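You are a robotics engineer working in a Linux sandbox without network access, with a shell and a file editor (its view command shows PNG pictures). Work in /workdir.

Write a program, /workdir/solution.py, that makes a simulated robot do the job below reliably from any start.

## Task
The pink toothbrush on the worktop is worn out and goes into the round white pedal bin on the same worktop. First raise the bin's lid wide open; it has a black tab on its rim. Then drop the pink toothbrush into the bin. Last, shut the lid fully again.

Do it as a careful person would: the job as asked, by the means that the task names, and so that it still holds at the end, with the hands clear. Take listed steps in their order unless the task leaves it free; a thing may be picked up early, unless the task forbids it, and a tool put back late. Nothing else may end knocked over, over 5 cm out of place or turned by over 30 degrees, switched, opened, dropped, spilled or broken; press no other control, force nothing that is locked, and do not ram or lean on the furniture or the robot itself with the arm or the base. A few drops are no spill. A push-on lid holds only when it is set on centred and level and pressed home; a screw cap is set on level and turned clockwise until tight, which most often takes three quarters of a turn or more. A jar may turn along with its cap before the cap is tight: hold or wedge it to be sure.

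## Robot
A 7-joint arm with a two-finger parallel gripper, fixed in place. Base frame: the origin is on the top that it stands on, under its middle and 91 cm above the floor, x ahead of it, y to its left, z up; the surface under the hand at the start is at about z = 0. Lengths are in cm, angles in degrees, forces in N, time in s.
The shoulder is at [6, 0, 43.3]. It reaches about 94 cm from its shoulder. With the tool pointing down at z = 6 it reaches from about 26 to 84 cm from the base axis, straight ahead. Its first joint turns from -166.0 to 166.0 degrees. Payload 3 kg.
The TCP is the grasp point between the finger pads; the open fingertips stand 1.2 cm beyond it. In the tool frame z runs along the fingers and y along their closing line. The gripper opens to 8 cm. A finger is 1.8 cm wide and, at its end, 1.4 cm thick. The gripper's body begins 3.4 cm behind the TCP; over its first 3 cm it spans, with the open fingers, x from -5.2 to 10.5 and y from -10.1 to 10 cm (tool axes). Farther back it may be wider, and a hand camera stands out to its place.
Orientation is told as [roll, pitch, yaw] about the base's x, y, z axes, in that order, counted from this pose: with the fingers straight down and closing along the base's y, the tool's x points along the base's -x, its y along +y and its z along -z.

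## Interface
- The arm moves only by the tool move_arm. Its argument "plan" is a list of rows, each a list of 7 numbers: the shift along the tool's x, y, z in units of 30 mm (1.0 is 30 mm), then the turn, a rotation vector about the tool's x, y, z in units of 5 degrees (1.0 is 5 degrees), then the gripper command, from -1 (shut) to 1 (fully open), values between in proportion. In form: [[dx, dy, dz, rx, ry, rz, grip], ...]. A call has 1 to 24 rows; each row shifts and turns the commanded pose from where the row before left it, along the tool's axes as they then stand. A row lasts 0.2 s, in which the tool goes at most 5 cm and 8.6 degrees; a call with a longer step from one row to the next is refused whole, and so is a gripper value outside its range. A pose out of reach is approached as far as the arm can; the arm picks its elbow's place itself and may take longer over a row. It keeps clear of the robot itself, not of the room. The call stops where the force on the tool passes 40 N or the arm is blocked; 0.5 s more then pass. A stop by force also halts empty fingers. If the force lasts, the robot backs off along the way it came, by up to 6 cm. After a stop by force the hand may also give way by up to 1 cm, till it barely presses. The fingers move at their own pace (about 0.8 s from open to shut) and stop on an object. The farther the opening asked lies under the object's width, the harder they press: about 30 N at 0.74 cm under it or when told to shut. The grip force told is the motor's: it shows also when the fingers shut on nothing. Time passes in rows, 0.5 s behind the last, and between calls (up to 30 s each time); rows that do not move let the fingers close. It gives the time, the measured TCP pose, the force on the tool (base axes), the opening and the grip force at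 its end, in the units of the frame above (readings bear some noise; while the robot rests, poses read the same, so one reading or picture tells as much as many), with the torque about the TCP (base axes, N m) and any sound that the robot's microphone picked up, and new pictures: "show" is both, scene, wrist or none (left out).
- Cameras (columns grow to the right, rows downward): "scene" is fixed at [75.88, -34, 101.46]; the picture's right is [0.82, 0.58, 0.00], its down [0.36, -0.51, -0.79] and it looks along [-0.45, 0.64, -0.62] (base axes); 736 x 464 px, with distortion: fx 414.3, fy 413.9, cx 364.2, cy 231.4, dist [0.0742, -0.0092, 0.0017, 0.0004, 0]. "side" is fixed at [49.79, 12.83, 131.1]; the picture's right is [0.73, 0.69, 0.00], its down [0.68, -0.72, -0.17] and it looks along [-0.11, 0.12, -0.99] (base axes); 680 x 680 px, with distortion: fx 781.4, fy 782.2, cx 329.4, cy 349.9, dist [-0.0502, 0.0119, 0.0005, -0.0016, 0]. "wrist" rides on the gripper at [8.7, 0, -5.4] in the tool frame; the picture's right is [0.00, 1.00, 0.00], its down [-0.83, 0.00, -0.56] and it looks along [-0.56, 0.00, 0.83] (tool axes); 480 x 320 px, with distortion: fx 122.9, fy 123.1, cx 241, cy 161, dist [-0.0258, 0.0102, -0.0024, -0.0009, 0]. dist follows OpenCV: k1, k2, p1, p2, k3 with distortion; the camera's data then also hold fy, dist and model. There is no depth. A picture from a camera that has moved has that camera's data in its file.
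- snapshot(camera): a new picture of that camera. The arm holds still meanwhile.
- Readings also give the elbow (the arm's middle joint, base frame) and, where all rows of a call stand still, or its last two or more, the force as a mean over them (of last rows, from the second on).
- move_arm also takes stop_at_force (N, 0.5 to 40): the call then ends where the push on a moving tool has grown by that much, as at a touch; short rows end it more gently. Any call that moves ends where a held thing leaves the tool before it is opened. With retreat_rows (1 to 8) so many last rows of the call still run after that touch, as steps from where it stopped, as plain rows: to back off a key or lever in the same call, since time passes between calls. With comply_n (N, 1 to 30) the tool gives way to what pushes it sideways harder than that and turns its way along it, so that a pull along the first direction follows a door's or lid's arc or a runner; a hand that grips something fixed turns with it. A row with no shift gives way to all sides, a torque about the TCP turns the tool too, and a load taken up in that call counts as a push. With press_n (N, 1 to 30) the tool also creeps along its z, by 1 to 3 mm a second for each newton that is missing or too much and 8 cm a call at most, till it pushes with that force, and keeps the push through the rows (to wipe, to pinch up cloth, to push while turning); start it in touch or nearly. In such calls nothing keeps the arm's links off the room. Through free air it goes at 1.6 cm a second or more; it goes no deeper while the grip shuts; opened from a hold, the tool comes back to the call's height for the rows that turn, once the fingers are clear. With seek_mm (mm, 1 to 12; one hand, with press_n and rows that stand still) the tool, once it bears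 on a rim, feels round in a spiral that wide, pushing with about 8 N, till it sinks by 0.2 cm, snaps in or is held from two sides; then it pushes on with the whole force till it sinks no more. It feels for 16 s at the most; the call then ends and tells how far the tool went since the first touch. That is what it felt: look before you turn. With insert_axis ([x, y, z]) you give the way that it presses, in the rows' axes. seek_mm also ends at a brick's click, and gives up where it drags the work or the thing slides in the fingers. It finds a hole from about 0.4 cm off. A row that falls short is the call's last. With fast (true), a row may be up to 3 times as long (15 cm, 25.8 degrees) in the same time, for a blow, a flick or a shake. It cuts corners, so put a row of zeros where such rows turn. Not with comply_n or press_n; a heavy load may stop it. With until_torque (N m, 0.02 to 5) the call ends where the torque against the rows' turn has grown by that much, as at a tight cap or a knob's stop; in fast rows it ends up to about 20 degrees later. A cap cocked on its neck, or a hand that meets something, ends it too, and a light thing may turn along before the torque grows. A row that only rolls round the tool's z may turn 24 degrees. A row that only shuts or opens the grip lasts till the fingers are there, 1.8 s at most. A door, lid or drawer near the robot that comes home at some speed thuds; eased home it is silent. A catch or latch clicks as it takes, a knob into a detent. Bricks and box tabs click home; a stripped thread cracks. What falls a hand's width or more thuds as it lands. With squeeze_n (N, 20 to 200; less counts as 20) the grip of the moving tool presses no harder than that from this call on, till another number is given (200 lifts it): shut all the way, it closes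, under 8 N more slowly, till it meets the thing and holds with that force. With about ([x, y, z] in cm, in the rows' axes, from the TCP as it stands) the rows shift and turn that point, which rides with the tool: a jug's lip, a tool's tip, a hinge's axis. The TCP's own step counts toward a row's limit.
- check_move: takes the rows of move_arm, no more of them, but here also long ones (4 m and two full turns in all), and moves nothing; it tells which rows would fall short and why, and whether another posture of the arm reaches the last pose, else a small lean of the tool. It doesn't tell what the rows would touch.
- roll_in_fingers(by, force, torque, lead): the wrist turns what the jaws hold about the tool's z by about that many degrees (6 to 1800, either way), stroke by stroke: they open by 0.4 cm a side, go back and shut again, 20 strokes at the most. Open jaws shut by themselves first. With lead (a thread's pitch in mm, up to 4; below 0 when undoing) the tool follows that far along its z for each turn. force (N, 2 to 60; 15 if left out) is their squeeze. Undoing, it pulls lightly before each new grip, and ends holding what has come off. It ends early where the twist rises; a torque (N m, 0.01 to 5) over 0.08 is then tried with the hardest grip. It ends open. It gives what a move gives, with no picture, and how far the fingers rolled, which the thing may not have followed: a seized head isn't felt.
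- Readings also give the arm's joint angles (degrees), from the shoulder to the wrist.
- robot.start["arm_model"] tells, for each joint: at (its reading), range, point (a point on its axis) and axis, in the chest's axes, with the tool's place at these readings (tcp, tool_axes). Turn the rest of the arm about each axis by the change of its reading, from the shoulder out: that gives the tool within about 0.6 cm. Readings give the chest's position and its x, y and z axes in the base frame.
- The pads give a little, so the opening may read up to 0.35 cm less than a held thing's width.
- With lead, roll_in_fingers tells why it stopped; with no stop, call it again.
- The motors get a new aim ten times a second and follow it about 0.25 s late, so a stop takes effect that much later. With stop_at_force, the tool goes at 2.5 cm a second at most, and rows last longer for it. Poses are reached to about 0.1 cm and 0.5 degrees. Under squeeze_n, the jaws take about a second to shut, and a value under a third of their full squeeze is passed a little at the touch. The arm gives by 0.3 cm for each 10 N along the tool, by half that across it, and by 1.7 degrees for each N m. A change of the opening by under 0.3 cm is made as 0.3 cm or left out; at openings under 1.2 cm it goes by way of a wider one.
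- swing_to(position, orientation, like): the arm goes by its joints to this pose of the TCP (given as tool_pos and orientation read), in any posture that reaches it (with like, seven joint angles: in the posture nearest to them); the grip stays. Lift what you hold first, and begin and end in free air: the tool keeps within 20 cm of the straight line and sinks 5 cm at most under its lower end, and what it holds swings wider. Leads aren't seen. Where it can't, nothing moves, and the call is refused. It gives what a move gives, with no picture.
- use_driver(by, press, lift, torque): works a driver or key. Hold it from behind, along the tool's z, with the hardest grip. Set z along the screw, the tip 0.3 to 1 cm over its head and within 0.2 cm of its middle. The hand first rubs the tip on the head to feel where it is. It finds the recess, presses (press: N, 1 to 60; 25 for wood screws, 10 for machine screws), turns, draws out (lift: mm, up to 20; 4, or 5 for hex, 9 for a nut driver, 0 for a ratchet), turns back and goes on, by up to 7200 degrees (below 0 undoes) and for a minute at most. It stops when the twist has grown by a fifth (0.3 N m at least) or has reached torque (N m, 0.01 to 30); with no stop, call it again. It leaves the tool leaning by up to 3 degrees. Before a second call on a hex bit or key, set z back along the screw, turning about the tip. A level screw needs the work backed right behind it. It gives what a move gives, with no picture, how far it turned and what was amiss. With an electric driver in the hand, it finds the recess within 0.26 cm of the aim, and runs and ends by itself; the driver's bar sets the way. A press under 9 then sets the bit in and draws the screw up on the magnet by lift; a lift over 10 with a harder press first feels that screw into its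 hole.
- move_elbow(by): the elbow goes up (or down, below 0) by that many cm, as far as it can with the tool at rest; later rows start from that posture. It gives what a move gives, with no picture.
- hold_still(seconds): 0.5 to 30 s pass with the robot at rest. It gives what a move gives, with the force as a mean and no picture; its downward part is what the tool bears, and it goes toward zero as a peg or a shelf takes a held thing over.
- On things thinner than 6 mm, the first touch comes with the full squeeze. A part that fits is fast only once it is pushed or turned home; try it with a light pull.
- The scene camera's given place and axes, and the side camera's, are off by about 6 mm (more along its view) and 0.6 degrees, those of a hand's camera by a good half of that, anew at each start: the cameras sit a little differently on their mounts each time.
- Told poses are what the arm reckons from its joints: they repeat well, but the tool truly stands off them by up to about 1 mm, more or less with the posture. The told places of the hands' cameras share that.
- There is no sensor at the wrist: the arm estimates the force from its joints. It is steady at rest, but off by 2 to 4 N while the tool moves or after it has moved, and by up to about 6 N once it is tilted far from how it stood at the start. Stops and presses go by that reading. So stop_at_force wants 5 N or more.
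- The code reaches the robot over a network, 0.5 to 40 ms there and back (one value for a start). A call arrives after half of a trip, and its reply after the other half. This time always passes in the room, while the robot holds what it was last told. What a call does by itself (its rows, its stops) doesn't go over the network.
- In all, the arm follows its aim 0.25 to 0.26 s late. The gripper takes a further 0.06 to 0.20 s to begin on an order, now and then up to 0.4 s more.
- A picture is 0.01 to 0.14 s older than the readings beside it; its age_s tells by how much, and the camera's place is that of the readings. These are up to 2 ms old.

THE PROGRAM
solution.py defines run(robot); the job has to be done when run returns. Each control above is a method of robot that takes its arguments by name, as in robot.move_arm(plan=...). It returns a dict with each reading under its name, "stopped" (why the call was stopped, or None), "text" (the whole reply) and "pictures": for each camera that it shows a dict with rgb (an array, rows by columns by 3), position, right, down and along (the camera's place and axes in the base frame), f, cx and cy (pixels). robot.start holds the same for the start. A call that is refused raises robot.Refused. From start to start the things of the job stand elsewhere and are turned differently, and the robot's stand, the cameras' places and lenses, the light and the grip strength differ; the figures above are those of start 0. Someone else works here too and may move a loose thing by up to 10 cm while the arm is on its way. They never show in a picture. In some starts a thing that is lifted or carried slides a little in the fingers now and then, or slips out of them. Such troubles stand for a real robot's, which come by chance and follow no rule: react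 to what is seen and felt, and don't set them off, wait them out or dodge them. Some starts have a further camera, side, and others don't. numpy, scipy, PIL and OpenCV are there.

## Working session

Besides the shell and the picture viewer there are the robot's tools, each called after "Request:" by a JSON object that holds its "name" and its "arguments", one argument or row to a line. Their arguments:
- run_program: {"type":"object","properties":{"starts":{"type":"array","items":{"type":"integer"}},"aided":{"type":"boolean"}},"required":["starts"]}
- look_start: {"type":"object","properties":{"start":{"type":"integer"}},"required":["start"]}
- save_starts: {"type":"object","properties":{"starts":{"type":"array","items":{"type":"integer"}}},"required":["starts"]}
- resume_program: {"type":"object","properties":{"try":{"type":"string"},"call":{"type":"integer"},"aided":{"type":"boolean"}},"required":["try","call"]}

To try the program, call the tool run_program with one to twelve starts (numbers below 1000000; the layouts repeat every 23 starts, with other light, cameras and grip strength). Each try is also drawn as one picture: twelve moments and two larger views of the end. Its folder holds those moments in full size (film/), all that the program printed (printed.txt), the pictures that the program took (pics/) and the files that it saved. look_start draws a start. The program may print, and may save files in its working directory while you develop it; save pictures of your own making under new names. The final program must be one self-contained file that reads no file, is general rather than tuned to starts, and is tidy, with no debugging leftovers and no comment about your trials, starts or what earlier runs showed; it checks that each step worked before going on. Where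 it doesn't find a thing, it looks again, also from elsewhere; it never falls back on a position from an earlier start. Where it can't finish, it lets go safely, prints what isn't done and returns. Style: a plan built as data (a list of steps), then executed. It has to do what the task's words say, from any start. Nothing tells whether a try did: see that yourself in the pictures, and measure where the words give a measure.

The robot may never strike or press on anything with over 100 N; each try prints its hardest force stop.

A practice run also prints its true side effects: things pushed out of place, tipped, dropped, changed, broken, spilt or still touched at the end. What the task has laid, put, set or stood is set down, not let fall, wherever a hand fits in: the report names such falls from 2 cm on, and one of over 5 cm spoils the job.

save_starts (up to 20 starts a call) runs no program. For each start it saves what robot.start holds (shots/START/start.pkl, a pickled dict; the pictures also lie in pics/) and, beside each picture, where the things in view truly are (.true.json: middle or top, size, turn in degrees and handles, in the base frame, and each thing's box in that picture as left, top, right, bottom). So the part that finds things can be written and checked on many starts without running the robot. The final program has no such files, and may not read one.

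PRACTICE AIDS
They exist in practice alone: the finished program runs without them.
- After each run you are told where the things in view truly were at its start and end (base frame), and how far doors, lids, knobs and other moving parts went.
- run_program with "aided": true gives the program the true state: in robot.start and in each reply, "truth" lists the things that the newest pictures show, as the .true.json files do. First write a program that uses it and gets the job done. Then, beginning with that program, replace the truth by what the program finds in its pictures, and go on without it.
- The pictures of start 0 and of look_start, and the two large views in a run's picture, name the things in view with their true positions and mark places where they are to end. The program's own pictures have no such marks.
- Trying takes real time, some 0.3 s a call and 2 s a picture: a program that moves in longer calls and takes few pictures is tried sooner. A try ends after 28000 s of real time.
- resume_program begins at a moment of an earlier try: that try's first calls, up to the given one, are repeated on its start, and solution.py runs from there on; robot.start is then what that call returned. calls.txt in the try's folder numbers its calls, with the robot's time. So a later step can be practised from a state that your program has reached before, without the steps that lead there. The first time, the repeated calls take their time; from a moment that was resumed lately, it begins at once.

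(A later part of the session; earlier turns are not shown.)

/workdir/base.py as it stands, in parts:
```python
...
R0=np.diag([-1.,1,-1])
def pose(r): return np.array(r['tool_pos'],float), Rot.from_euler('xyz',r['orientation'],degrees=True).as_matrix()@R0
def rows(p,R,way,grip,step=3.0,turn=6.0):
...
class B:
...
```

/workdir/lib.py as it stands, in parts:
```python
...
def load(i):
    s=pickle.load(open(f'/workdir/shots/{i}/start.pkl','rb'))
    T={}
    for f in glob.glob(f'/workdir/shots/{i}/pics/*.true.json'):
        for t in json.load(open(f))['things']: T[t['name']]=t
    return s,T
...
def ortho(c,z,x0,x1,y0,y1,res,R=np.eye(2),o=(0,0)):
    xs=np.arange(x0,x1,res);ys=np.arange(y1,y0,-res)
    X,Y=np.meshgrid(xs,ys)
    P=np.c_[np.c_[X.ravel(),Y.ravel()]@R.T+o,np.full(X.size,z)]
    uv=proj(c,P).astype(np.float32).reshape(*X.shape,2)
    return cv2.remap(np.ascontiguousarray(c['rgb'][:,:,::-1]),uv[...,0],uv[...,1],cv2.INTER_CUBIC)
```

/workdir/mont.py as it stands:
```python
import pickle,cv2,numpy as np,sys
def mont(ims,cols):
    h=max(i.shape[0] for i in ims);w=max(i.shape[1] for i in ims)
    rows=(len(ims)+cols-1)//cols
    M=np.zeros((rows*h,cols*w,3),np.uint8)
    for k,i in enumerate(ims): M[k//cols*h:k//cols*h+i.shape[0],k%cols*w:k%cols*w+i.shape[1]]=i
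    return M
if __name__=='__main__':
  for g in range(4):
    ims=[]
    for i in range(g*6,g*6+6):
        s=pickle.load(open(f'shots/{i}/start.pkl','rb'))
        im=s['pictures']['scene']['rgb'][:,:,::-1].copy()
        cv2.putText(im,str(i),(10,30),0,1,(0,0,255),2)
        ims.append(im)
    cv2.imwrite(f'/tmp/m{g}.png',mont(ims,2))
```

```bash
cd /workdir; cut -c1-260 runs/004_start19/printed.txt | grep -v '^\[\]'
```

```text
 t 3.4 [41.39, -9.94, 40.16] [0.0, 0.1, -1.3] F [0.6, -0.9, 1.4] T [-0.14, 0.04, 0.01] w 8.0 0.1 q [-10.7, -30.3, -4.9, 153.0, -2.9, 57.3, -12.0] None []
 t 5.2 [41.37, -10.04, 35.07] [0.0, 0.1, -0.7] F [-0.2, -0.2, -0.1] T [-0.08, -0.03, 0.01] w 8.0 0.1 q [-10.6, -25.4, -5.5, 157.4, -3.2, 48.0, -12.7] None []
 t 6.2 [41.36, -10.01, 40.17] [0.2, -0.4, -1.3] F [0.6, -0.5, -1.1] T [-0.1, 0.02, 0.05] w 8.0 0.0 q [-10.6, -30.6, -5.2, 153.3, -2.8, 56.8, -12.3] None []
 t 7.9 [41.43, -9.99, 35.01] [0.0, 0.1, -1.2] F [1.0, -1.1, -0.8] T [0.09, 0.08, 0.03] w 8.0 0.1 q [-10.5, -25.2, -5.4, 157.3, -3.1, 48.0, -12.1] None []
 t 8.7 [41.42, -9.99, 35.14] [0.0, 0.1, -1.3] F [0.1, -0.8, -0.8] T [0.08, -0.01, 0.06] w 8.0 0.0 q [-10.6, -25.4, -5.4, 157.2, -3.1, 48.2, -12.1] None []
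grip t 9.8 [41.42, -10.01, 35.13] [0.0, 0.1, -1.3] F [0.2, -0.9, -0.6] T [0.16, -0.01, -0.2] w 7.53 18.4 q [-10.6, -25.3, -5.4, 157.2, -3.2, 48.2, -12.1] None []
lift t 10.9 [41.63, -10.04, 38.63] [0.0, 3.2, -1.0] F [0.1, -3.9, -2.7] T [0.11, -0.01, -0.26] w 7.5 18.3 q [-10.5, -26.7, -4.8, 151.9, -3.5, 57.8, -11.8] None []
held (8.0, [54.8, -10.2, 17.3], -91.0)
grip t 11.9 [41.64, -10.02, 38.73] [0.0, 3.2, -1.0] F [-1.1, -2.7, -1.3] T [0.27, -0.03, -0.08] w 8.0 0.0 q [-10.5, -26.8, -4.8, 151.8, -3.5, 58.0, -11.8] None ['heard: thud']
8 11.9 (-0.0, [54.8, -10.2, 17.3], -91.0)
8 14.5 (-0.0, [54.8, -10.2, 17.3], -91.0)
8 17.1 (-0.0, [54.8, -10.2, 17.3], -91.0)
 t 20.8 [35.44, -9.89, 37.3] [-0.1, -0.3, -1.0] F [1.2, 0.5, -1.3] T [-0.06, 0.14, -0.01] w 8.0 0.1 q [-12.5, -40.8, -6.4, 164.6, -5.1, 55.7, -13.5] None []
 t 21.9 [41.56, -9.98, 39.99] [-0.3, 0.5, -1.0] F [-2.7, -0.5, -0.4] T [-0.06, -0.21, -0.02] w 8.0 0.0 q [-10.4, -29.6, -5.0, 152.7, -3.5, 57.4, -11.8] None []
 t 23.5 [41.29, -10.04, 35.15] [0.0, -0.4, -1.0] F [1.6, 0.4, 0.7] T [-0.06, 0.24, 0.02] w 8.0 0.2 q [-10.3, -25.9, -5.9, 157.7, -3.3, 47.8, -12.4] None []
 t 24.2 [41.47, -10.01, 35.16] [0.3, 0.3, -1.1] F [0.6, -0.4, -0.4] T [0.03, 0.08, 0.02] w 8.0 0.0 q [-10.1, -25.1, -5.9, 157.0, -3.0, 48.4, -12.4] None []
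grip t 25.2 [41.46, -10.01, 35.15] [0.3, 0.3, -1.1] F [0.5, -0.3, -0.2] T [0.05, 0.08, 0.04] w 7.58 18.7 q [-10.1, -25.1, -5.9, 157.0, -3.0, 48.4, -12.4] None []
lift t 27.1 [42.96, -9.98, 43.88] [0.2, 7.8, -1.3] F [-1.6, -1.1, -2.8] T [0.2, 0.12, -0.19] w 7.55 18.6 q [-9.9, -24.8, -4.2, 141.4, -3.4, 71.0, -10.8] None []
held (20.3, [54.6, -10.2, 17.3], -91.0)
grip t 28.1 [42.97, -9.98, 43.88] [0.2, 7.8, -1.3] F [0.1, -1.0, -2.3] T [-0.05, 0.1, -0.14] w 8.0 0.0 q [-9.9, -24.8, -4.2, 141.4, -3.4, 71.0, -10.8] None ['heard: thud']
20 28.1 (-0.0, [54.6, -10.2, 17.3], -91.0)
20 30.7 (-0.0, [54.6, -10.2, 17.3], -91.0)
20 33.2 (-0.0, [54.6, -10.2, 17.3], -91.0)
 t 37.2 [35.94, -9.9, 40.64] [-0.4, 0.0, -0.9] F [0.1, 0.2, 0.6] T [-0.19, 0.04, 0.05] w 8.0 0.0 q [-11.8, -42.2, -6.2, 160.3, -5.1, 61.7, -13.0] None []
 t 38.3 [41.44, -10.08, 40.14] [0.1, 0.2, -1.0] F [-0.2, -0.3, -1.8] T [-0.09, -0.05, 0.05] w 8.0 0.1 q [-9.9, -30.1, -5.9, 152.8, -3.4, 57.4, -12.1] None []
 t 40.0 [41.42, -10.03, 35.14] [0.1, 0.1, -1.0] F [1.8, 0.0, -0.8] T [-0.08, 0.2, 0.04] w 8.0 0.0 q [-9.8, -25.4, -6.3, 157.2, -3.5, 48.3, -12.2] None []
 t 40.8 [41.37, -9.91, 35.02] [-0.4, 0.0, -1.4] F [0.5, 0.2, -0.3] T [-0.12, 0.06, 0.02] w 8.0 0.0 q [-10.0, -25.5, -5.8, 157.6, -3.9, 47.8, -11.2] None []
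grip t 41.9 [41.35, -9.94, 35.03] [-0.2, -0.5, -1.5] F [0.7, -0.1, -0.3] T [-0.17, 0.02, -0.02] w 7.55 18.0 q [-9.9, -25.8, -6.0, 157.9, -3.7, 47.3, -11.4] None []
lift t 44.8 [46.2, -10.15, 49.93] [0.1, 14.4, -1.2] F [-0.7, -1.0, -2.3] T [-0.17, 0.12, -0.01] w 7.55 17.9 q [-8.7, -16.6, -3.7, 124.2, -3.6, 86.5, -10.2] None []
held (36.1, [54.6, -10.2, 17.3], -91.0)
grip t 45.8 [46.21, -10.14, 49.94] [0.1, 14.4, -1.2] F [0.6, 0.2, -2.1] T [-0.11, 0.03, -0.02] w 8.0 0.1 q [-8.7, -16.6, -3.7, 124.2, -3.6, 86.5, -10.2] None ['heard: thud']
35 45.8 (-0.0, [54.6, -10.2, 17.3], -91.0)
35 48.4 (-0.0, [54.6, -10.2, 17.3], -91.0)
35 51.0 (-0.0, [54.6, -10.2, 17.3], -91.0)
 t 55.5 [36.98, -9.96, 44.63] [0.1, -0.2, -0.9] F [0.5, 0.8, 0.1] T [-0.16, 0.15, 0.04] w 8.0 0.1 q [-10.8, -42.2, -6.4, 154.3, -4.5, 67.6, -12.9] None []
 t 56.6 [41.43, -10.02, 40.11] [0.0, 0.1, -0.9] F [0.5, 0.3, -0.3] T [-0.18, 0.12, -0.02] w 8.0 0.2 q [-9.4, -30.2, -6.2, 152.9, -3.7, 57.3, -11.8] None []
 t 58.4 [41.39, -10.01, 35.1] [0.0, 0.1, -0.9] F [0.6, 0.1, 1.2] T [-0.02, 0.0, 0.07] w 8.0 0.0 q [-9.4, -25.4, -6.7, 157.3, -3.9, 48.1, -11.9] None []
 t 59.1 [41.38, -10.01, 35.1] [0.0, 0.1, -1.4] F [0.6, -0.2, 0.8] T [-0.03, -0.01, 0.05] w 8.0 0.1 q [-9.5, -25.4, -6.6, 157.3, -3.8, 48.1, -11.5] None []
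grip t 60.3 [41.38, -10.02, 35.09] [0.0, 0.1, -1.4] F [0.5, -0.1, 1.0] T [-0.01, -0.01, 0.09] w 7.58 18.1 q [-9.5, -25.4, -6.6, 157.3, -3.8, 48.1, -11.5] None []
lift t 64.7 [50.79, -10.21, 54.85] [0.1, 19.8, -1.3] F [1.8, -3.1, -3.9] T [0.02, 0.02, -0.3] w 7.5 18.6 q [-7.8, -5.3, -3.3, 104.8, -3.5, 100.0, -9.7] None []
held (51.6, [54.5, -10.2, 17.3], -92.0)
grip t 66.7 [50.79, -10.22, 54.87] [0.1, 19.9, -1.4] F [-1.3, -0.5, 0.0] T [-0.06, -0.01, -0.09] w 8.0 0.1 q [-7.8, -5.2, -3.3, 104.7, -3.5, 100.1, -9.6] None []
50 66.7 (49.6, [54.5, -10.2, 17.3], -92.0)
50 69.3 (49.6, [54.5, -10.2, 17.3], -92.0)
50 71.9 (49.6, [54.5, -10.2, 17.3], -92.0)
 t 75.8 [50.64, -10.08, 54.85] [-0.2, 0.2, -0.9] F [-1.1, -1.1, -0.7] T [-0.09, -0.08, 0.01] w 8.0 0.1 q [-7.9, -18.6, -4.1, 121.2, -1.6, 77.6, -10.5] None []
grip t 77.0 [50.63, -10.19, 54.81] [-0.3, 0.2, -1.1] F [-1.5, -3.5, -1.0] T [-0.12, 0.01, -0.01] w 7.58 17.5 q [-8.0, -18.7, -4.1, 121.2, -1.6, 77.5, -10.4] None []
lift t 79.2 [56.53, -10.29, 58.42] [0.0, 6.2, -1.0] F [0.6, -5.1, -0.8] T [0.01, 0.15, -0.28] w 7.5 17.1 q [-7.3, -4.1, -3.7, 99.6, -1.3, 90.6, -9.8] None []
held (66.8, [54.5, -10.1, 17.3], -91.0)
grip t 80.2 [56.5, -10.18, 58.42] [0.0, 6.2, -0.5] F [1.5, -1.3, -0.3] T [0.08, 0.16, -0.07] w 8.0 0.2 q [-7.2, -4.2, -3.6, 99.7, -1.3, 90.5, -10.2] None []
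65 80.2 (66.6, [54.5, -10.1, 17.3], -91.0)
65 82.8 (66.6, [54.5, -10.1, 17.3], -91.0)
65 85.3 (66.6, [54.5, -10.1, 17.3], -91.0)
 t 88.9 [57.17, -10.23, 58.85] [0.0, -0.2, -1.3] F [0.4, -1.8, -2.1] T [0.13, 0.08, 0.07] w 8.0 0.1 q [-7.3, -7.2, -3.7, 103.7, -0.5, 83.3, -9.7] None []
grip t 92.8 [57.19, -10.27, 58.79] [0.0, -0.1, -1.2] F [0.4, -1.1, -1.9] T [0.1, 0.04, -0.01] w 0.0 21.9 q [-7.3, -7.2, -3.8, 103.7, -0.5, 83.3, -9.7] None ['heard: thud']
lift t 94.0 [60.77, -10.39, 60.0] [0.2, 3.2, -1.2] F [-0.3, -0.6, 1.6] T [-0.09, -0.04, -0.07] w 0.0 22.3 q [-7.1, 2.1, -3.6, 90.4, -0.2, 90.7, -9.5] None []
held (-0.0, [54.5, -10.1, 17.3], -91.0)
grip t 95.5 [60.77, -10.4, 59.97] [0.2, 3.2, -1.2] F [-0.2, -0.8, 1.5] T [-0.11, -0.04, -0.05] w 7.97 0.1 q [-7.1, 2.1, -3.6, 90.5, -0.2, 90.6, -9.5] None []
75 95.5 (-0.0, [54.5, -10.1, 17.3], -91.0)
75 98.1 (-0.0, [54.5, -10.1, 17.3], -91.0)
75 100.7 (-0.0, [54.5, -10.1, 17.3], -91.0)
 t 105.6 [42.13, -10.01, 54.45] [-0.1, 0.0, -1.2] F [-0.5, -0.6, -0.3] T [-0.07, 0.05, 0.04] w 7.97 0.0 q [-8.9, -33.7, -5.1, 134.3, -3.0, 79.3, -11.4] None []
 t 107.2 [41.4, -10.01, 40.14] [-0.1, 0.1, -1.2] F [0.2, -1.7, 0.2] T [0.1, 0.05, -0.03] w 7.97 0.1 q [-9.2, -30.3, -6.4, 153.0, -3.9, 57.3, -11.4] None []
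 t 108.9 [41.44, -10.01, 35.11] [-0.1, 0.1, -1.1] F [0.4, -0.4, 1.0] T [0.07, 0.04, -0.06] w 7.97 0.0 q [-9.2, -25.4, -6.9, 157.3, -4.1, 48.1, -11.5] None []
 t 109.6 [41.41, -10.0, 35.12] [0.1, -0.4, -0.6] F [0.6, -1.2, 0.8] T [0.13, 0.11, 0.02] w 7.97 0.0 q [-9.0, -25.7, -7.1, 157.6, -4.0, 47.7, -12.2] None []
grip t 110.6 [41.39, -9.97, 35.1] [0.1, -0.4, -0.6] F [0.8, -0.9, 0.8] T [0.08, 0.08, 0.02] w 7.6 18.5 q [-9.0, -25.7, -7.1, 157.6, -3.9, 47.7, -12.2] None []
lift t 115.9 [58.81, -10.39, 59.11] [0.4, 28.4, -1.2] F [0.1, 3.2, -7.7] T [-0.14, -0.15, 0.0] w 7.53 17.6 q [-6.9, 19.0, -3.4, 66.9, -3.4, 122.1, -10.2] None []
lift t 117.0 [60.45, -10.91, 59.97] [-0.1, 29.4, -2.0] F [-0.9, -4.0, 2.1] T [-0.1, 0.01, 0.0] w 7.3 17.0 q [-7.2, 26.0, -3.6, 55.0, -3.6, 128.1, -10.3] stopped in row 3: the force on the tool passed its limit at 40 N (the readings are from after the stop); th
held (76.5, [54.6, -10.6, 17.3], -93.0)
grip t 118.0 [60.51, -10.84, 59.91] [-0.1, 29.4, -2.0] F [-1.1, -0.7, -0.7] T [-0.06, -0.14, -0.04] w 8.0 0.1 q [-7.1, 26.1, -3.6, 55.0, -3.5, 128.1, -10.1] None []
82 118.0 (76.6, [54.6, -10.6, 17.3], -93.0)
82 120.5 (76.6, [54.6, -10.6, 17.3], -93.0)
82 123.1 (76.6, [54.6, -10.6, 17.3], -93.0)
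 t 128.9 [43.29, -10.05, 55.92] [0.3, 0.0, -1.0] F [1.1, -0.2, 0.2] T [-0.15, 0.22, -0.1] w 8.0 0.0 q [-9.2, -31.4, -4.7, 130.4, -2.2, 81.0, -11.8] None []
 t 133.2 [61.63, -10.33, 60.11] [-0.2, 0.2, -1.0] F [-0.6, -1.5, -1.0] T [-0.01, -0.05, -0.1] w 8.0 0.1 q [-7.2, 1.4, -3.3, 91.7, -0.1, 87.0, -9.5] None []
grip t 137.3 [61.62, -10.35, 60.08] [-0.2, 0.2, -1.0] F [-0.7, -1.5, -0.9] T [0.01, -0.06, -0.1] w 0.0 20.1 q [-7.2, 1.4, -3.3, 91.8, -0.2, 86.9, -9.5] None []
lift t 138.7 [66.57, -10.4, 60.91] [0.1, 4.5, -1.1] F [1.0, 0.7, -0.4] T [-0.05, 0.16, 0.09] w 0.0 20.9 q [-7.1, 15.7, -3.1, 70.6, 0.2, 98.2, -9.0] None []
held (91.2, [54.6, -10.5, 17.3], -92.0)
grip t 140.3 [66.56, -10.42, 60.87] [0.1, 4.5, -1.1] F [0.9, 0.3, -0.6] T [0.02, 0.19, 0.1] w 8.0 0.2 q [-7.1, 15.7, -3.1, 70.6, 0.2, 98.1, -9.0] None []
88 140.3 (91.2, [54.6, -10.5, 17.3], -92.0)
88 142.8 (91.2, [54.6, -10.5, 17.3], -92.0)
88 145.4 (91.2, [54.6, -10.5, 17.3], -92.0)
```

View /workdir/runs/004_start19/film.png

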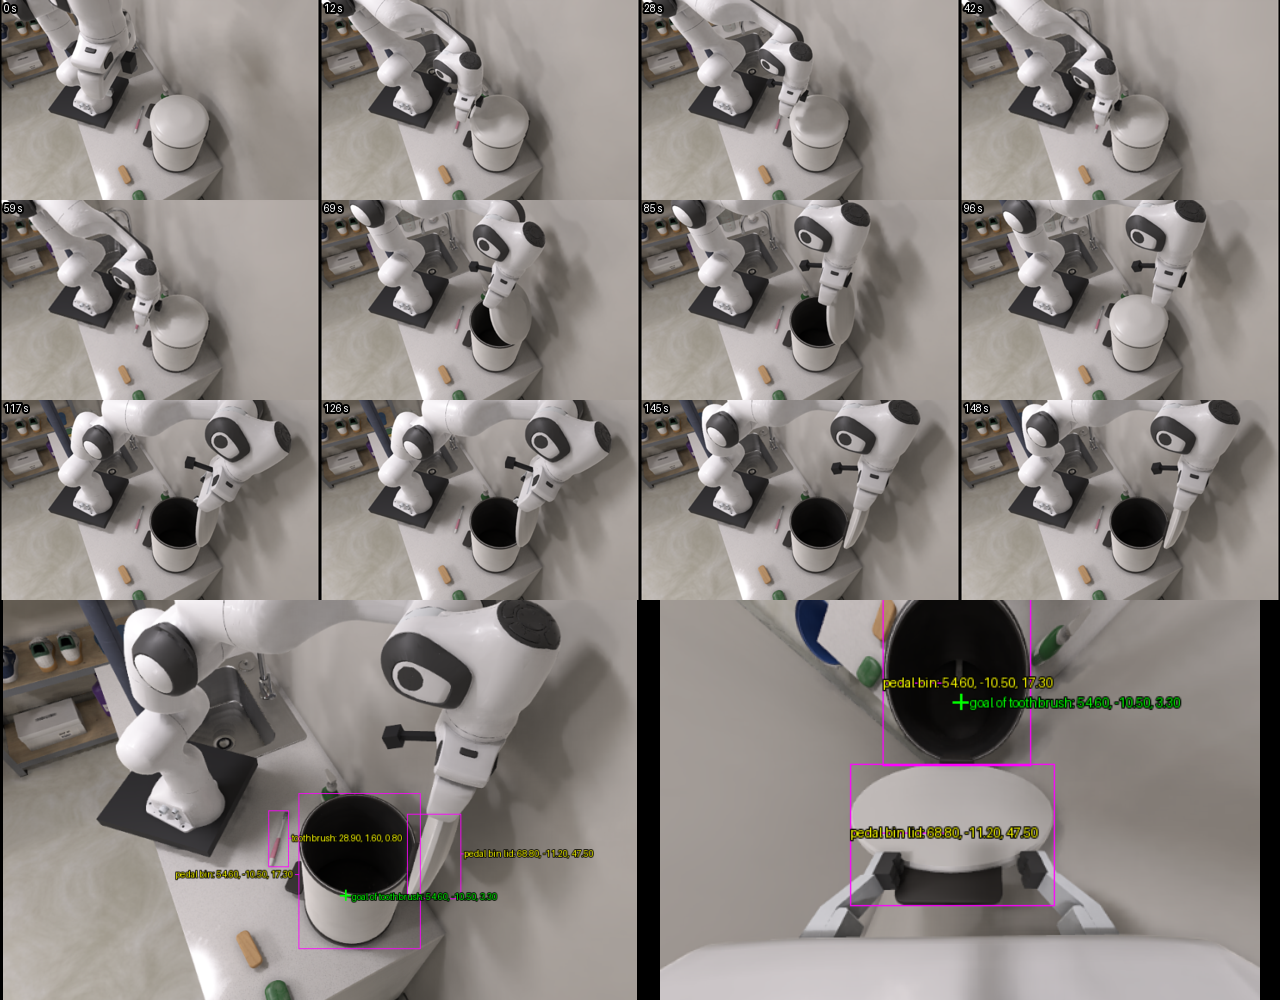

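```bash
cd /workdir; cat > k.py <<'E'
DH=[(0,33.3,0),(0,0,-90),(0,31.6,90),(8.25,0,90),(-8.25,38.4,-90),(0,0,90),(8.8,0,90)]
TT=np.eye(4);_c=np.sqrt(.5);TT[:3,:3]=[[-_c,-_c,0],[_c,-_c,0],[0,0,1]];TT[2,3]=20.7
def frames(r):
    q=np.radians([r[0],r[1],r[2],-r[3],r[4],180-r[5],r[6]+45])
    T=np.eye(4);T[:3,3]=[6,0,10];out=[T]
    for (a,d,al),t in zip(DH,q):
        ca,sa=np.cos(np.radians(al)),np.sin(np.radians(al));c,s=np.cos(t),np.sin(t)
        T=T@np.array([[c,-s,0,a],[s*ca,c*ca,-sa,-d*sa],[s*sa,c*sa,ca,d*ca],[0,0,0,1]]);out.append(T)
    out.append(T@TT)
    return out
def eul(R): return [float(v) for v in Rot.from_matrix(R@R0).as_euler('xyz',degrees=True)]
E
cat > e3.py <<'E'
def run(robot):
    b=B(robot);log=[]
    rng=np.random.default_rng(0)
    def ok(q):
        F=frames(q);P=np.array([f[:3,3] for f in F[3:]])
        return P[:,2].min()>52 and P[:,0].max()<25 and P[:,1].min()>-65 and P[-1,1]<-25 and P[-3,1]<-25 and P[:,0].min()>-35 and 30<q[3]<160 and 0<q[5]<165 and abs(q[4])<140 and -190<q[6]<100 and abs(q[0])<150 and abs(q[2])<150
    for k in range(24):
        q0=np.array(b.last['joint angles'])
        for t in range(5000):
            q=q0+rng.uniform(-1,1,7)*(35 if k%2 else 25)
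            if ok(q) and ok((q+q0)/2): break
        T=frames(q)[-1]
        if k%2==0:
            try:
                t0=b.last['clock'];b.last=robot.swing_to(position=[float(v) for v in T[:3,3]],orientation=eul(T[:3,:3]),like=[float(v) for v in q])
                print('swing',np.round(q-q0),'err',np.round(np.array(b.last['joint angles'])-q,1),np.round(np.array(b.last['tool_pos'])-T[:3,3],2),round(b.last['clock']-t0,1),b.last['stopped'])
                if k==0: print(b.last['text'])
            except robot.Refused as e: print('refused',np.round(q),e)
        else:
            rr=rows(*pose(b.last),[(T[:3,3],T[:3,:3])],1.0)[:24]
            c=robot.check_move(plan=rr)
            if k<4: print(c)
            else: print(c['text'][:300])
            t0=b.last['clock'];b.last=robot.move_arm(plan=rr);log.append((q0,rr,b.last['joint angles']))
            print('move',len(rr),round(b.last['clock']-t0,1),np.round(q0),b.last['joint angles'],np.round(np.array(b.last['tool_pos'])-T[:3,3],2),b.last['stopped'])
    pickle.dump(log,open('iklog.pkl','wb'))
E
cat base.py k.py e3.py > solution.py
```

```text
(no output)
```

Request:
{"name": "run_program", "arguments": {
  "starts": [7],
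  "aided": true
}}

```text
start 7: the program ran to its end; ended at 44 s after 36 calls; force stops 0; side effects: none; picture: runs/005_start7/film.png
truly, at the start (base frame, cm): pedal bin lid middle [17.0, -46.1, 36.3], turned to -0.0 degrees (shut 0.0, open 94.0); toothbrush middle [4.3, -25.9, 0.8], turned -178.0 degrees; pedal bin middle [17.1, -46.1, 17.3], turned -67.0 degrees
truly, at the end (base frame, cm): pedal bin lid middle [17.0, -46.1, 36.3], turned to -0.0 degrees (shut 0.0, open 94.0); toothbrush middle [4.3, -25.9, 0.8], turned -178.0 degrees; pedal bin middle [17.1, -46.1, 17.3], turned -67.0 degrees
truly, parts that move: pedal bin lid turns from 0 (shut) to 94 (open) degrees: -0 at the start, -0 to -0 on the way, -0 at the end
0.3 -8.7  0.3  0.3 -0.3  0. ] [ 0.   -0.01 -0.01] 1.3 None
every row is in reach
move 9 2.3 [ -73.    1.    7.   53.  -49.  152. -134.] [-85.1, 16.1, 7.7, 60.7, -50.6, 124.3, -125.5] [-0.05  0.04 -0.06] None
swing [-15.   4.   5.  23. -21.  -0.  12.] err [ 3.4 -0.2 -4.4  0.1  1.1 -0.9 -0.5] [-0.06  0.   -0.04] 1.4 None
every row is in reach
move 11 2.7 [ -97.   20.    8.   84.  -71.  123. -114.] [-90.0, 18.9, 13.8, 55.8, -59.5, 99.7, -93.0] [0.05 0.08 0.04] None
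swing [ 13.   4. -20.  -5. -21.  -1.  -4.] err [-0.8 -0.1  1.2  0.  -0.1  0.1  0.1] [-0.02  0.04  0.01] 1.5 None
every row is in reach
move 8 2.1 [-77.  22.  -5.  50. -81.  99. -96.] [-60.9, 25.8, -18.2, 54.6, -118.8, 115.0, -82.1] [ 0.17 -0.09 -0.11] None
swing [  7.   6. -21. -13.   4.  -5.  25.] err [ 0.7 -0.1 -1.   0.4  0.8 -0.1  0.2] [ 0.    0.01 -0.04] 1.4 None
every row is in reach
move 8 2.3 [ -53.   31.  -40.   42. -114.  110.  -57.] [-53.9, 13.7, -32.5, 51.9, -95.8, 79.1, -67.5] [0.04 0.03 0.16] None
swing [  1.  -4. -23. -15.  22. -17.  18.] err [-2.6 -0.   3.6 -0.7 -0.7  0.8 -0.3] [ 0.02  0.04 -0.03] 1.3 None
every row is in reach
move 8 2.2 [-56.  10. -52.  36. -74.  63. -50.] [-40.2, 1.3, -45.8, 59.6, -63.7, 86.6, -31.3] [-0.16 -0.01 -0.04] None
swing [-12.  17. -16.   4.  23.  11.  24.] err [-0.6  0.2  0.6 -0.4 -0.   0.3 -0.2] [-0.01  0.    0.01] 1.4 None
every row is in reach
move 9 2.4 [-53.  18. -62.  64. -41.  98.  -8.] [-34.2, -3.6, -53.3, 42.1, -40.4, 100.5, 6.2] [ 0.12  0.1  -0.05] None
swing [-15.  24.   9.   2.  17.  -1.  -1.] err [ 0.2 -0.2  0.   0.4 -0.5 -0.1  0.4] [ 0.03 -0.   -0.08] 1.5 None
every row is in reach
move 5 1.6 [-49.  20. -45.  44. -24. 100.   5.] [-48.5, -4.9, -45.9, 67.5, -12.8, 91.1, 11.5] [-0.01 -0.08  0.05] None
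swing [  3.  22.  -6. -17.  19.  20. -23.] err [-0.7 -0.7  1.9  0.5 -1.2 -0.5  0.4] [ 0.02 -0.02  0.  ] 1.3 None
every row is in reach
move 11 2.7 [-46.  16. -50.  51.   5. 110. -11.] [-47.9, -0.2, -60.8, 54.0, -10.3, 80.3, 5.9] [-0.03  0.09 -0.02] None
swing [-7.  7.  9.  3. -6.  6.  5.] err [-0.2 -0.5  0.8  0.4 -1.  -0.2  0.4] [-0.    0.06  0.  ] 1.0 None
every row is in reach
move 5 1.7 [-55.   6. -51.  57. -17.  86.  11.] [-57.1, -9.0, -55.0, 65.0, -11.8, 78.4, 16.7] [-0.02 -0.13 -0.13] None
swing [  1.  17.   8. -13.  22.  -3.  14.] err [ 2.9  0.7 -4.4 -0.3  1.9  0.4 -0.8] [-0.12  0.08  0.05] 2.0 None
every row is in reach
move 10 3.3 [-53.   8. -52.  52.  12.  76.  30.] [-48.8, 11.6, -43.9, 67.8, 4.1, 109.6, 53.2] [ 0.03 -0.15 -0.1 ] None
```

```bash
cd /workdir; head -40 runs/005_start7/printed.txt | cut -c1-500; ls runs/005_start7
cat > ikfit.py <<'E'
exec(open('base.py').read());exec(open('k.py').read())
np.set_printoptions(precision=1,suppress=True,linewidth=200)
SG=np.array([1,1,1,-1,1,-1,1])
def jac(q):
    F=frames(q);p=F[-1][:3,3]
    return F[-1],np.array([np.r_[np.cross(F[k+1][:3,2],p-F[k+1][:3,3])/100,F[k+1][:3,2]]*SG[k] for k in range(7)]).T
def follow(q,rr,W):
    T=frames(q)[-1].copy();q=np.array(q,float)
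    for r in rr:
        T[:3,3]+=T[:3,:3]@np.array(r[:3])*3;T[:3,:3]=T[:3,:3]@Rot.from_rotvec(np.radians(np.array(r[3:6])*5)).as_matrix()
        for it in range(4):
            C,J=jac(q);e=np.r_[(T[:3,3]-C[:3,3])/100,Rot.from_matrix(T[:3,:3]@C[:3,:3].T).as_rotvec()]
            q+=np.degrees(W*(J.T@np.linalg.solve((J*W)@J.T+1e-6*np.eye(6),e)))
    return q
for q0,rr,q1 in pickle.load(open('runs/005_start7/iklog.pkl','rb')):
    print(np.array(q1)-q0,'  err',follow(q0,rr,np.ones(7))-q1)
E
python3 ikfit.py
```

```text
swing [ 11.   2.  22.  16. -25.  18. -23.] err [ 5.7  0.6 -4.2 -0.3 -0.6  0.8  1.5] [0.07 0.02 0.01] 1.3 None
clock: 1.3
tool_pos: [10.24, -29.07, 72.9]
orientation: [44.9, 8.0, 43.5]
contact_force: [1.6, 0.4, 2.2]
torque: [0.04, 0.05, 0.34]
gripper_width: 8.0
gripper_force: 0.1
joint angles: [-80.5, -17.4, 13.5, 95.0, -27.2, 139.3, -124.1]
elbow: [7.61, 2.11, 75.91]
chest position: [-0.01, 0.0, 43.31]
chest axes: [[1.0, 0.0001, 0.0], [-0.0001, 1.0, 0.0], [0.0, 0.0, 1.0]]
{'stopped': None, 'text': 'every row is in reach', 'every row is in reach': '', 'truth': [{'name': 'pedal bin lid', 'centre': [17.0, -46.1, 36.3], 'handles': [[4.5, -51.5, 35.1]], 'moves': 'turns', 'axis': [-0.39, 0.92, 0.0], 'pivot': [28.6, -41.2, 34.9], 'now': -0.0, 'shut_open': [0.0, 94.0]}, {'name': 'toothbrush', 'centre': [4.3, -25.9, 0.8], 'size': [19.0, 1.5, 1.7], 'yaw': -178.0, 'tilt': 0, 'foot_top_z': [0.0, 1.7], 'handles': [[8.1, -25.7, 0.4]]}, {'name': 'pedal bin', 'centre': [17.1, -4
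move 9 2.4 [ -80.  -17.   14.   95.  -27.  139. -124.] [-85.9, 3.4, -3.7, 63.5, -33.6, 118.1, -152.9] [-0.14 -0.01 -0.03] None
swing [ -4.  12.  11.  22. -19.  11.  21.] err [ 4.1 -0.1 -4.9  0.1  0.7 -0.7 -0.5] [ 0.01 -0.02  0.07] 1.3 None
{'stopped': None, 'text': 'every row is in reach', 'every row is in reach': '', 'truth': [{'name': 'pedal bin lid', 'centre': [17.0, -46.1, 36.3], 'handles': [[4.5, -51.5, 35.1]], 'moves': 'turns', 'axis': [-0.39, 0.92, 0.0], 'pivot': [28.6, -41.2, 34.9], 'now': -0.0, 'shut_open': [0.0, 94.0]}, {'name': 'toothbrush', 'centre': [4.3, -25.9, 0.8], 'size': [19.0, 1.5, 1.7], 'yaw': -178.0, 'tilt': 0, 'foot_top_z': [0.0, 1.7], 'handles': [[8.1, -25.7, 0.4]]}, {'name': 'pedal bin', 'centre': [17.1, -4
move 8 2.1 [ -86.   15.    2.   85.  -52.  129. -132.] [-84.2, -3.8, -1.3, 70.6, -44.4, 131.6, -111.4] [-0.07 -0.04 -0.07] None
swing [  3.   5.  17. -18.  -5.  20. -23.] err [ 8.5 -0.3 -8.7  0.3  0.3 -0.3  0. ] [ 0.   -0.01 -0.01] 1.3 None
every row is in reach
move 9 2.3 [ -73.    1.    7.   53.  -49.  152. -134.] [-85.1, 16.1, 7.7, 60.7, -50.6, 124.3, -125.5] [-0.05  0.04 -0.06] None
swing [-15.   4.   5.  23. -21.  -0.  12.] err [ 3.4 -0.2 -4.4  0.1  1.1 -0.9 -0.5] [-0.06  0.   -0.04] 1.4 None
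every row is in reach
move 11 2.7 [ -97.   20.    8.   84.  -71.  123. -114.] [-90.0, 18.9, 13.8, 55.8, -59.5, 99.7, -93.0] [0.05 0.08 0.04] None
swing [ 13.   4. -20.  -5. -21.  -1.  -4.] err [-0.8 -0.1  1.2  0.  -0.1  0.1  0.1] [-0.02  0.04  0.01] 1.5 None
every row is in reach
move 8 2.1 [-77.  22.  -5.  50. -81.  99. -96.] [-60.9, 25.8, -18.2, 54.6, -118.8, 115.0, -82.1] [ 0.17 -0.09 -0.11] None
swing [  7.   6. -21. -13.   4.  -5.  25.] err [ 0.7 -0.1 -1.   0.4  0.8 -0.1  0.2] [ 0.    0.01 -0.04] 1.4 None
every row is in reach
move 8 2.3 [ -53.   31.  -40.   42. -114.  110.  -57.] [-53.9, 13.7, -32.5, 51.9, -95.8, 79.1, -67.5] [0.04 0.03 0.16] None
swing [  1.  -4. -23. -15.  22. -17.  18.] err [-2.6 -0.   3.6 -0.7 -0.7  0.8 -0.3] [ 0.02  0.04 -0.03] 1.3 None
every row is in reach
move 8 2.2 [-56.  10. -52.  36. -74.  63. -50.] [-40.2, 1.3, -45.8, 59.6, -63.7, 86.6, -31.3] [-0.16 -0.01 -0.04] None
swing [-12.  17. -16.   4.  23.  11.  24.] err [-0.6  0.2  0.6 -0.4 -0.   0.3 -0.2] [-0.01  0.    0.01] 1.4 None
every row is in reach
move 9 2.4 [-53.  18. -62.  64. -41.  98.  -8.] [-34.2, -3.6, -53.3, 42.1, -40.4, 100.5, 6.2] [ 0.12  0.1  -0.05] None
swing [-15.  24.   9.   2.  17.  -1.  -1.] err [ 0.2 -0.2  0.   0.4 -0.5 -0.1  0.4] [ 0.03 -0.   -0.08] 1.5 None
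every row is in reach
move 5 1.6 [-49.  20. -45.  44. -24. 100.   5.] [-48.5, -4.9, -45.9, 67.5, -12.8, 91.1, 11.5] [-0.01 -0.08  0.05] None
swing [  3.  22.  -6. -17.  19.  20. -23.] err [-0.7 -0.7  1.9  0.5 -1.2 -0.5  0.4] [ 0.02 -0.02  0.  ] 1.3 None
every row is in reach
calls.txt
film
film.png
iklog.pkl
pics
printed.txt
solution.py
[ -5.4  20.8 -17.2 -31.5  -6.4 -21.2 -28.8]   err [-2.4 -0.   3.  -0.  -0.6  0.2  0.3]
[  1.9 -18.8  -3.3 -14.6   7.8   2.7  20.6]   err [-2.5 -0.   2.5  0.1 -0.1 -0.1 -0.2]
[-12.   15.5   0.3   7.5  -1.8 -27.5   8.7]   err [ 4.9 -0.2 -6.6  0.1  1.4 -0.8 -0.7]
[  6.9  -0.9   5.4 -28.1  11.4 -23.7  20.8]   err [-2.2  0.3  3.2 -0.2 -1.2  0.4 -0.1]
[ 16.5   3.5 -12.9   4.2 -37.9  16.4  14.4]   err [-1.3 -0.2  2.  -0.1 -0.8  0.3 -0.1]
[ -1.  -17.6   8.    9.6  18.5 -30.5 -10.2]   err [-0.5 -0.4  0.9  0.4  0.1  0.1  0. ]
[15.3 -8.7  6.1 23.7 10.5 23.6 18.9]   err [ 1.2  0.7 -1.6 -0.9  1.4  0.3 -0.7]
[ 18.4 -21.6   8.2 -21.4   0.4   2.8  13.7]   err [-1.   2.1 -3.  -1.8  3.9 -0.1 -1.4]
[  0.7 -24.7  -1.2  23.4  11.   -8.6   6.1]   err [ 0.7 -0.5 -0.1  0.5 -1.1 -0.1  0.4]
[ -1.9 -16.4 -11.2   2.8 -15.1 -30.   16.6]   err [ 2.1 -0.8 -0.9  0.8 -1.5 -0.8  0.7]
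[ -1.8 -15.2  -3.8   7.7   5.1  -7.9   5.8]   err [ 0.5 -0.4  0.1  0.1 -0.9 -0.   0.4]
[ 4.6  3.3  7.9 15.7 -7.7 33.8 23.6]   err [ 3.8  0.9 -5.2 -0.3  1.5  0.6 -0.9]
```

```bash
cd /workdir; cat > m5.py <<'E'
from lib import *
ims=[]
for i in (0,2,5,13,18,21):
    s,T=load(i)
    for cn in ('scene','wrist','side'):
        c=s['pictures'][cn]
        im=ortho(c,0,-40,95,-85,65,0.5)
        f=np.log(cv2.GaussianBlur(im.astype(np.float32),(0,0),1.0)+5)
        g=f.mean(2)
        e=np.hypot(cv2.Sobel(g,-1,1,0),cv2.Sobel(g,-1,0,1))/8
        ims.append(cv2.cvtColor(np.clip(e*5000,0,255).astype(np.uint8),cv2.COLOR_GRAY2BGR))
        f=np.log(cv2.GaussianBlur(im.astype(np.float32),(0,0),2.0)+5)
        ch=f-f.mean(2,keepdims=True);ch-=np.median(ch[im.sum(2)>0],axis=0)
        ims.append(np.clip(128+ch*2500,0,255).astype(np.uint8))
cv2.imwrite('/tmp/a.png',mont(ims,6))
E
python3 m5.py
```

```text
(no output)
```

View /tmp/a.png

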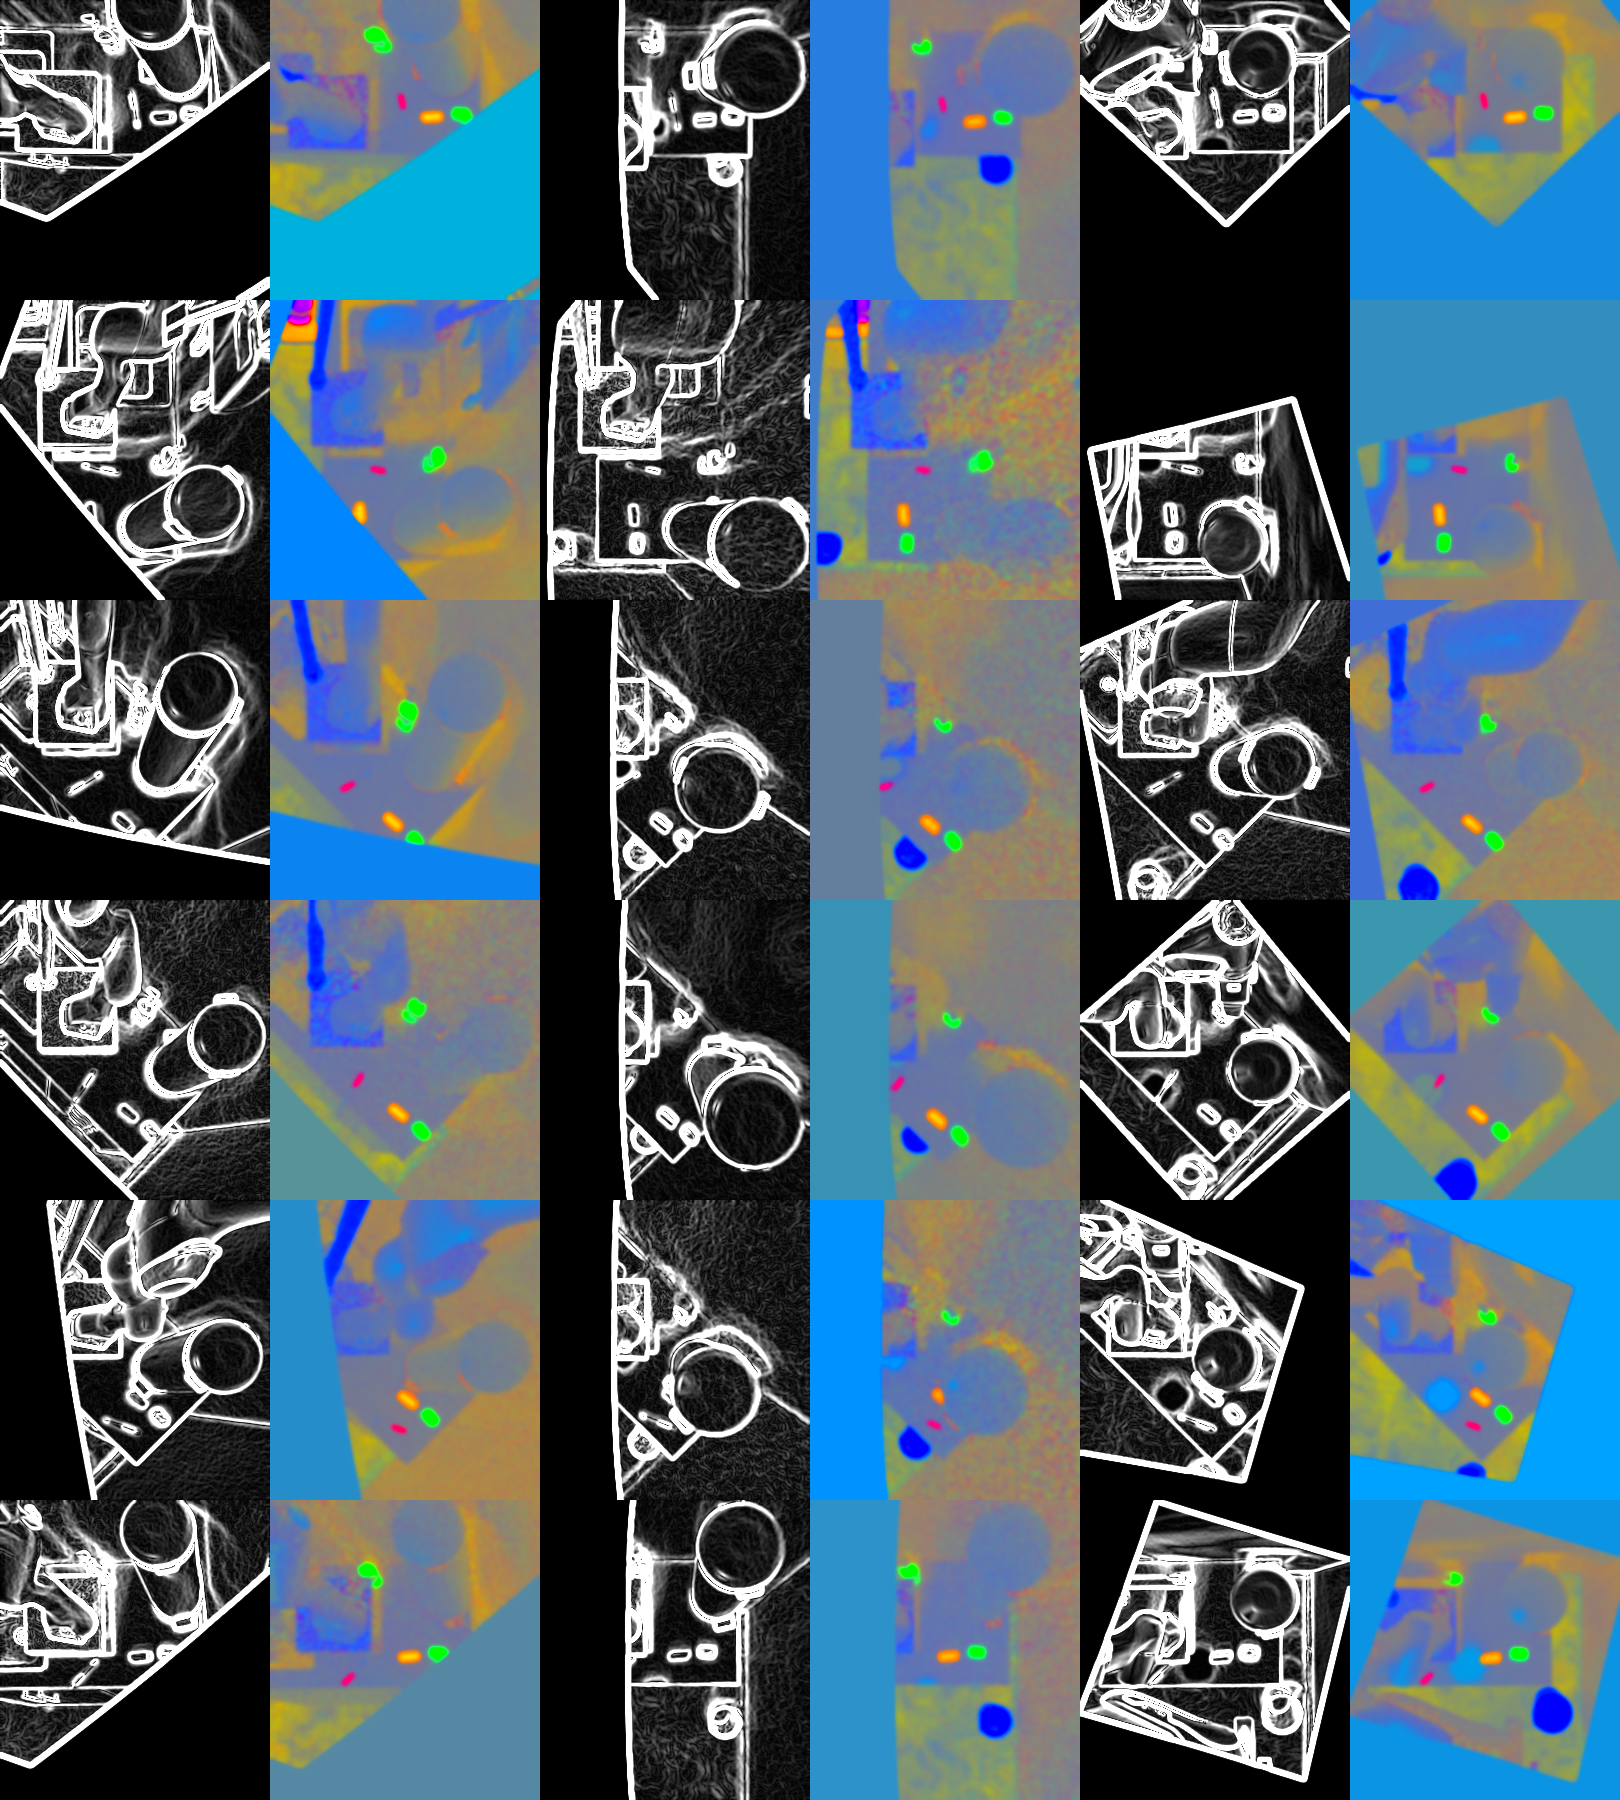

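Request:
{"name": "save_starts", "arguments": {
  "starts": [40,41,42,43,44,45,46,47,48,49,50,51,52,53,54,55,56,57,58,59]
}}

```text
shots/40: start.pkl, pics/000_scene.true.json, pics/000_wrist.true.json, pics/000_side.true.json
shots/41: start.pkl, pics/000_scene.true.json, pics/000_wrist.true.json, pics/000_side.true.json
shots/42: start.pkl, pics/000_scene.true.json, pics/000_wrist.true.json, pics/000_side.true.json
shots/43: start.pkl, pics/000_scene.true.json, pics/000_wrist.true.json, pics/000_side.true.json
shots/44: start.pkl, pics/000_scene.true.json, pics/000_wrist.true.json, pics/000_side.true.json
shots/45: start.pkl, pics/000_scene.true.json, pics/000_wrist.true.json, pics/000_side.true.json
shots/46: start.pkl, pics/000_scene.true.json, pics/000_wrist.true.json, pics/000_side.true.json
shots/47: start.pkl, pics/000_scene.true.json, pics/000_wrist.true.json, pics/000_side.true.json
shots/48: start.pkl, pics/000_scene.true.json, pics/000_wrist.true.json, pics/000_side.true.json
shots/49: start.pkl, pics/000_scene.true.json, pics/000_wrist.true.json, pics/000_side.true.json
shots/50: start.pkl, pics/000_scene.true.json, pics/000_wrist.true.json, pics/000_side.true.json
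shots/51: start.pkl, pics/000_scene.true.json, pics/000_wrist.true.json, pics/000_side.true.json
shots/52: start.pkl, pics/000_scene.true.json, pics/000_wrist.true.json, pics/000_side.true.json
shots/53: start.pkl, pics/000_scene.true.json, pics/000_wrist.true.json, pics/000_side.true.json
shots/54: start.pkl, pics/000_scene.true.json, pics/000_wrist.true.json, pics/000_side.true.json
shots/55: start.pkl, pics/000_scene.true.json, pics/000_wrist.true.json, pics/000_side.true.json
shots/56: start.pkl, pics/000_scene.true.json, pics/000_wrist.true.json, pics/000_side.true.json
shots/57: start.pkl, pics/000_scene.true.json, pics/000_wrist.true.json, pics/000_side.true.json
shots/58: start.pkl, pics/000_scene.true.json, pics/000_wrist.true.json, pics/000_side.true.json
shots/59: start.pkl, pics/000_scene.true.json, pics/000_wrist.true.json, pics/000_side.true.json
```

Request:
{"name": "save_starts", "arguments": {
  "starts": [60,61,62,63,64,65,66,67,68,69,70,71,72,73,74,75,76,77,78,79]
}}

```text
shots/60: start.pkl, pics/000_scene.true.json, pics/000_wrist.true.json, pics/000_side.true.json
shots/61: start.pkl, pics/000_scene.true.json, pics/000_wrist.true.json, pics/000_side.true.json
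shots/62: start.pkl, pics/000_scene.true.json, pics/000_wrist.true.json, pics/000_side.true.json
shots/63: start.pkl, pics/000_scene.true.json, pics/000_wrist.true.json, pics/000_side.true.json
shots/64: start.pkl, pics/000_scene.true.json, pics/000_wrist.true.json, pics/000_side.true.json
shots/65: start.pkl, pics/000_scene.true.json, pics/000_wrist.true.json, pics/000_side.true.json
shots/66: start.pkl, pics/000_scene.true.json, pics/000_wrist.true.json, pics/000_side.true.json
shots/67: start.pkl, pics/000_scene.true.json, pics/000_wrist.true.json, pics/000_side.true.json
shots/68: start.pkl, pics/000_scene.true.json, pics/000_wrist.true.json, pics/000_side.true.json
shots/69: start.pkl, pics/000_scene.true.json, pics/000_wrist.true.json, pics/000_side.true.json
shots/70: start.pkl, pics/000_scene.true.json, pics/000_wrist.true.json, pics/000_side.true.json
shots/71: start.pkl, pics/000_scene.true.json, pics/000_wrist.true.json, pics/000_side.true.json
shots/72: start.pkl, pics/000_scene.true.json, pics/000_wrist.true.json, pics/000_side.true.json
shots/73: start.pkl, pics/000_scene.true.json, pics/000_wrist.true.json, pics/000_side.true.json
shots/74: start.pkl, pics/000_scene.true.json, pics/000_wrist.true.json, pics/000_side.true.json
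shots/75: start.pkl, pics/000_scene.true.json, pics/000_wrist.true.json, pics/000_side.true.json
shots/76: start.pkl, pics/000_scene.true.json, pics/000_wrist.true.json, pics/000_side.true.json
shots/77: start.pkl, pics/000_scene.true.json, pics/000_wrist.true.json, pics/000_side.true.json
shots/78: start.pkl, pics/000_scene.true.json, pics/000_wrist.true.json, pics/000_side.true.json
shots/79: start.pkl, pics/000_scene.true.json, pics/000_wrist.true.json, pics/000_side.true.json
```

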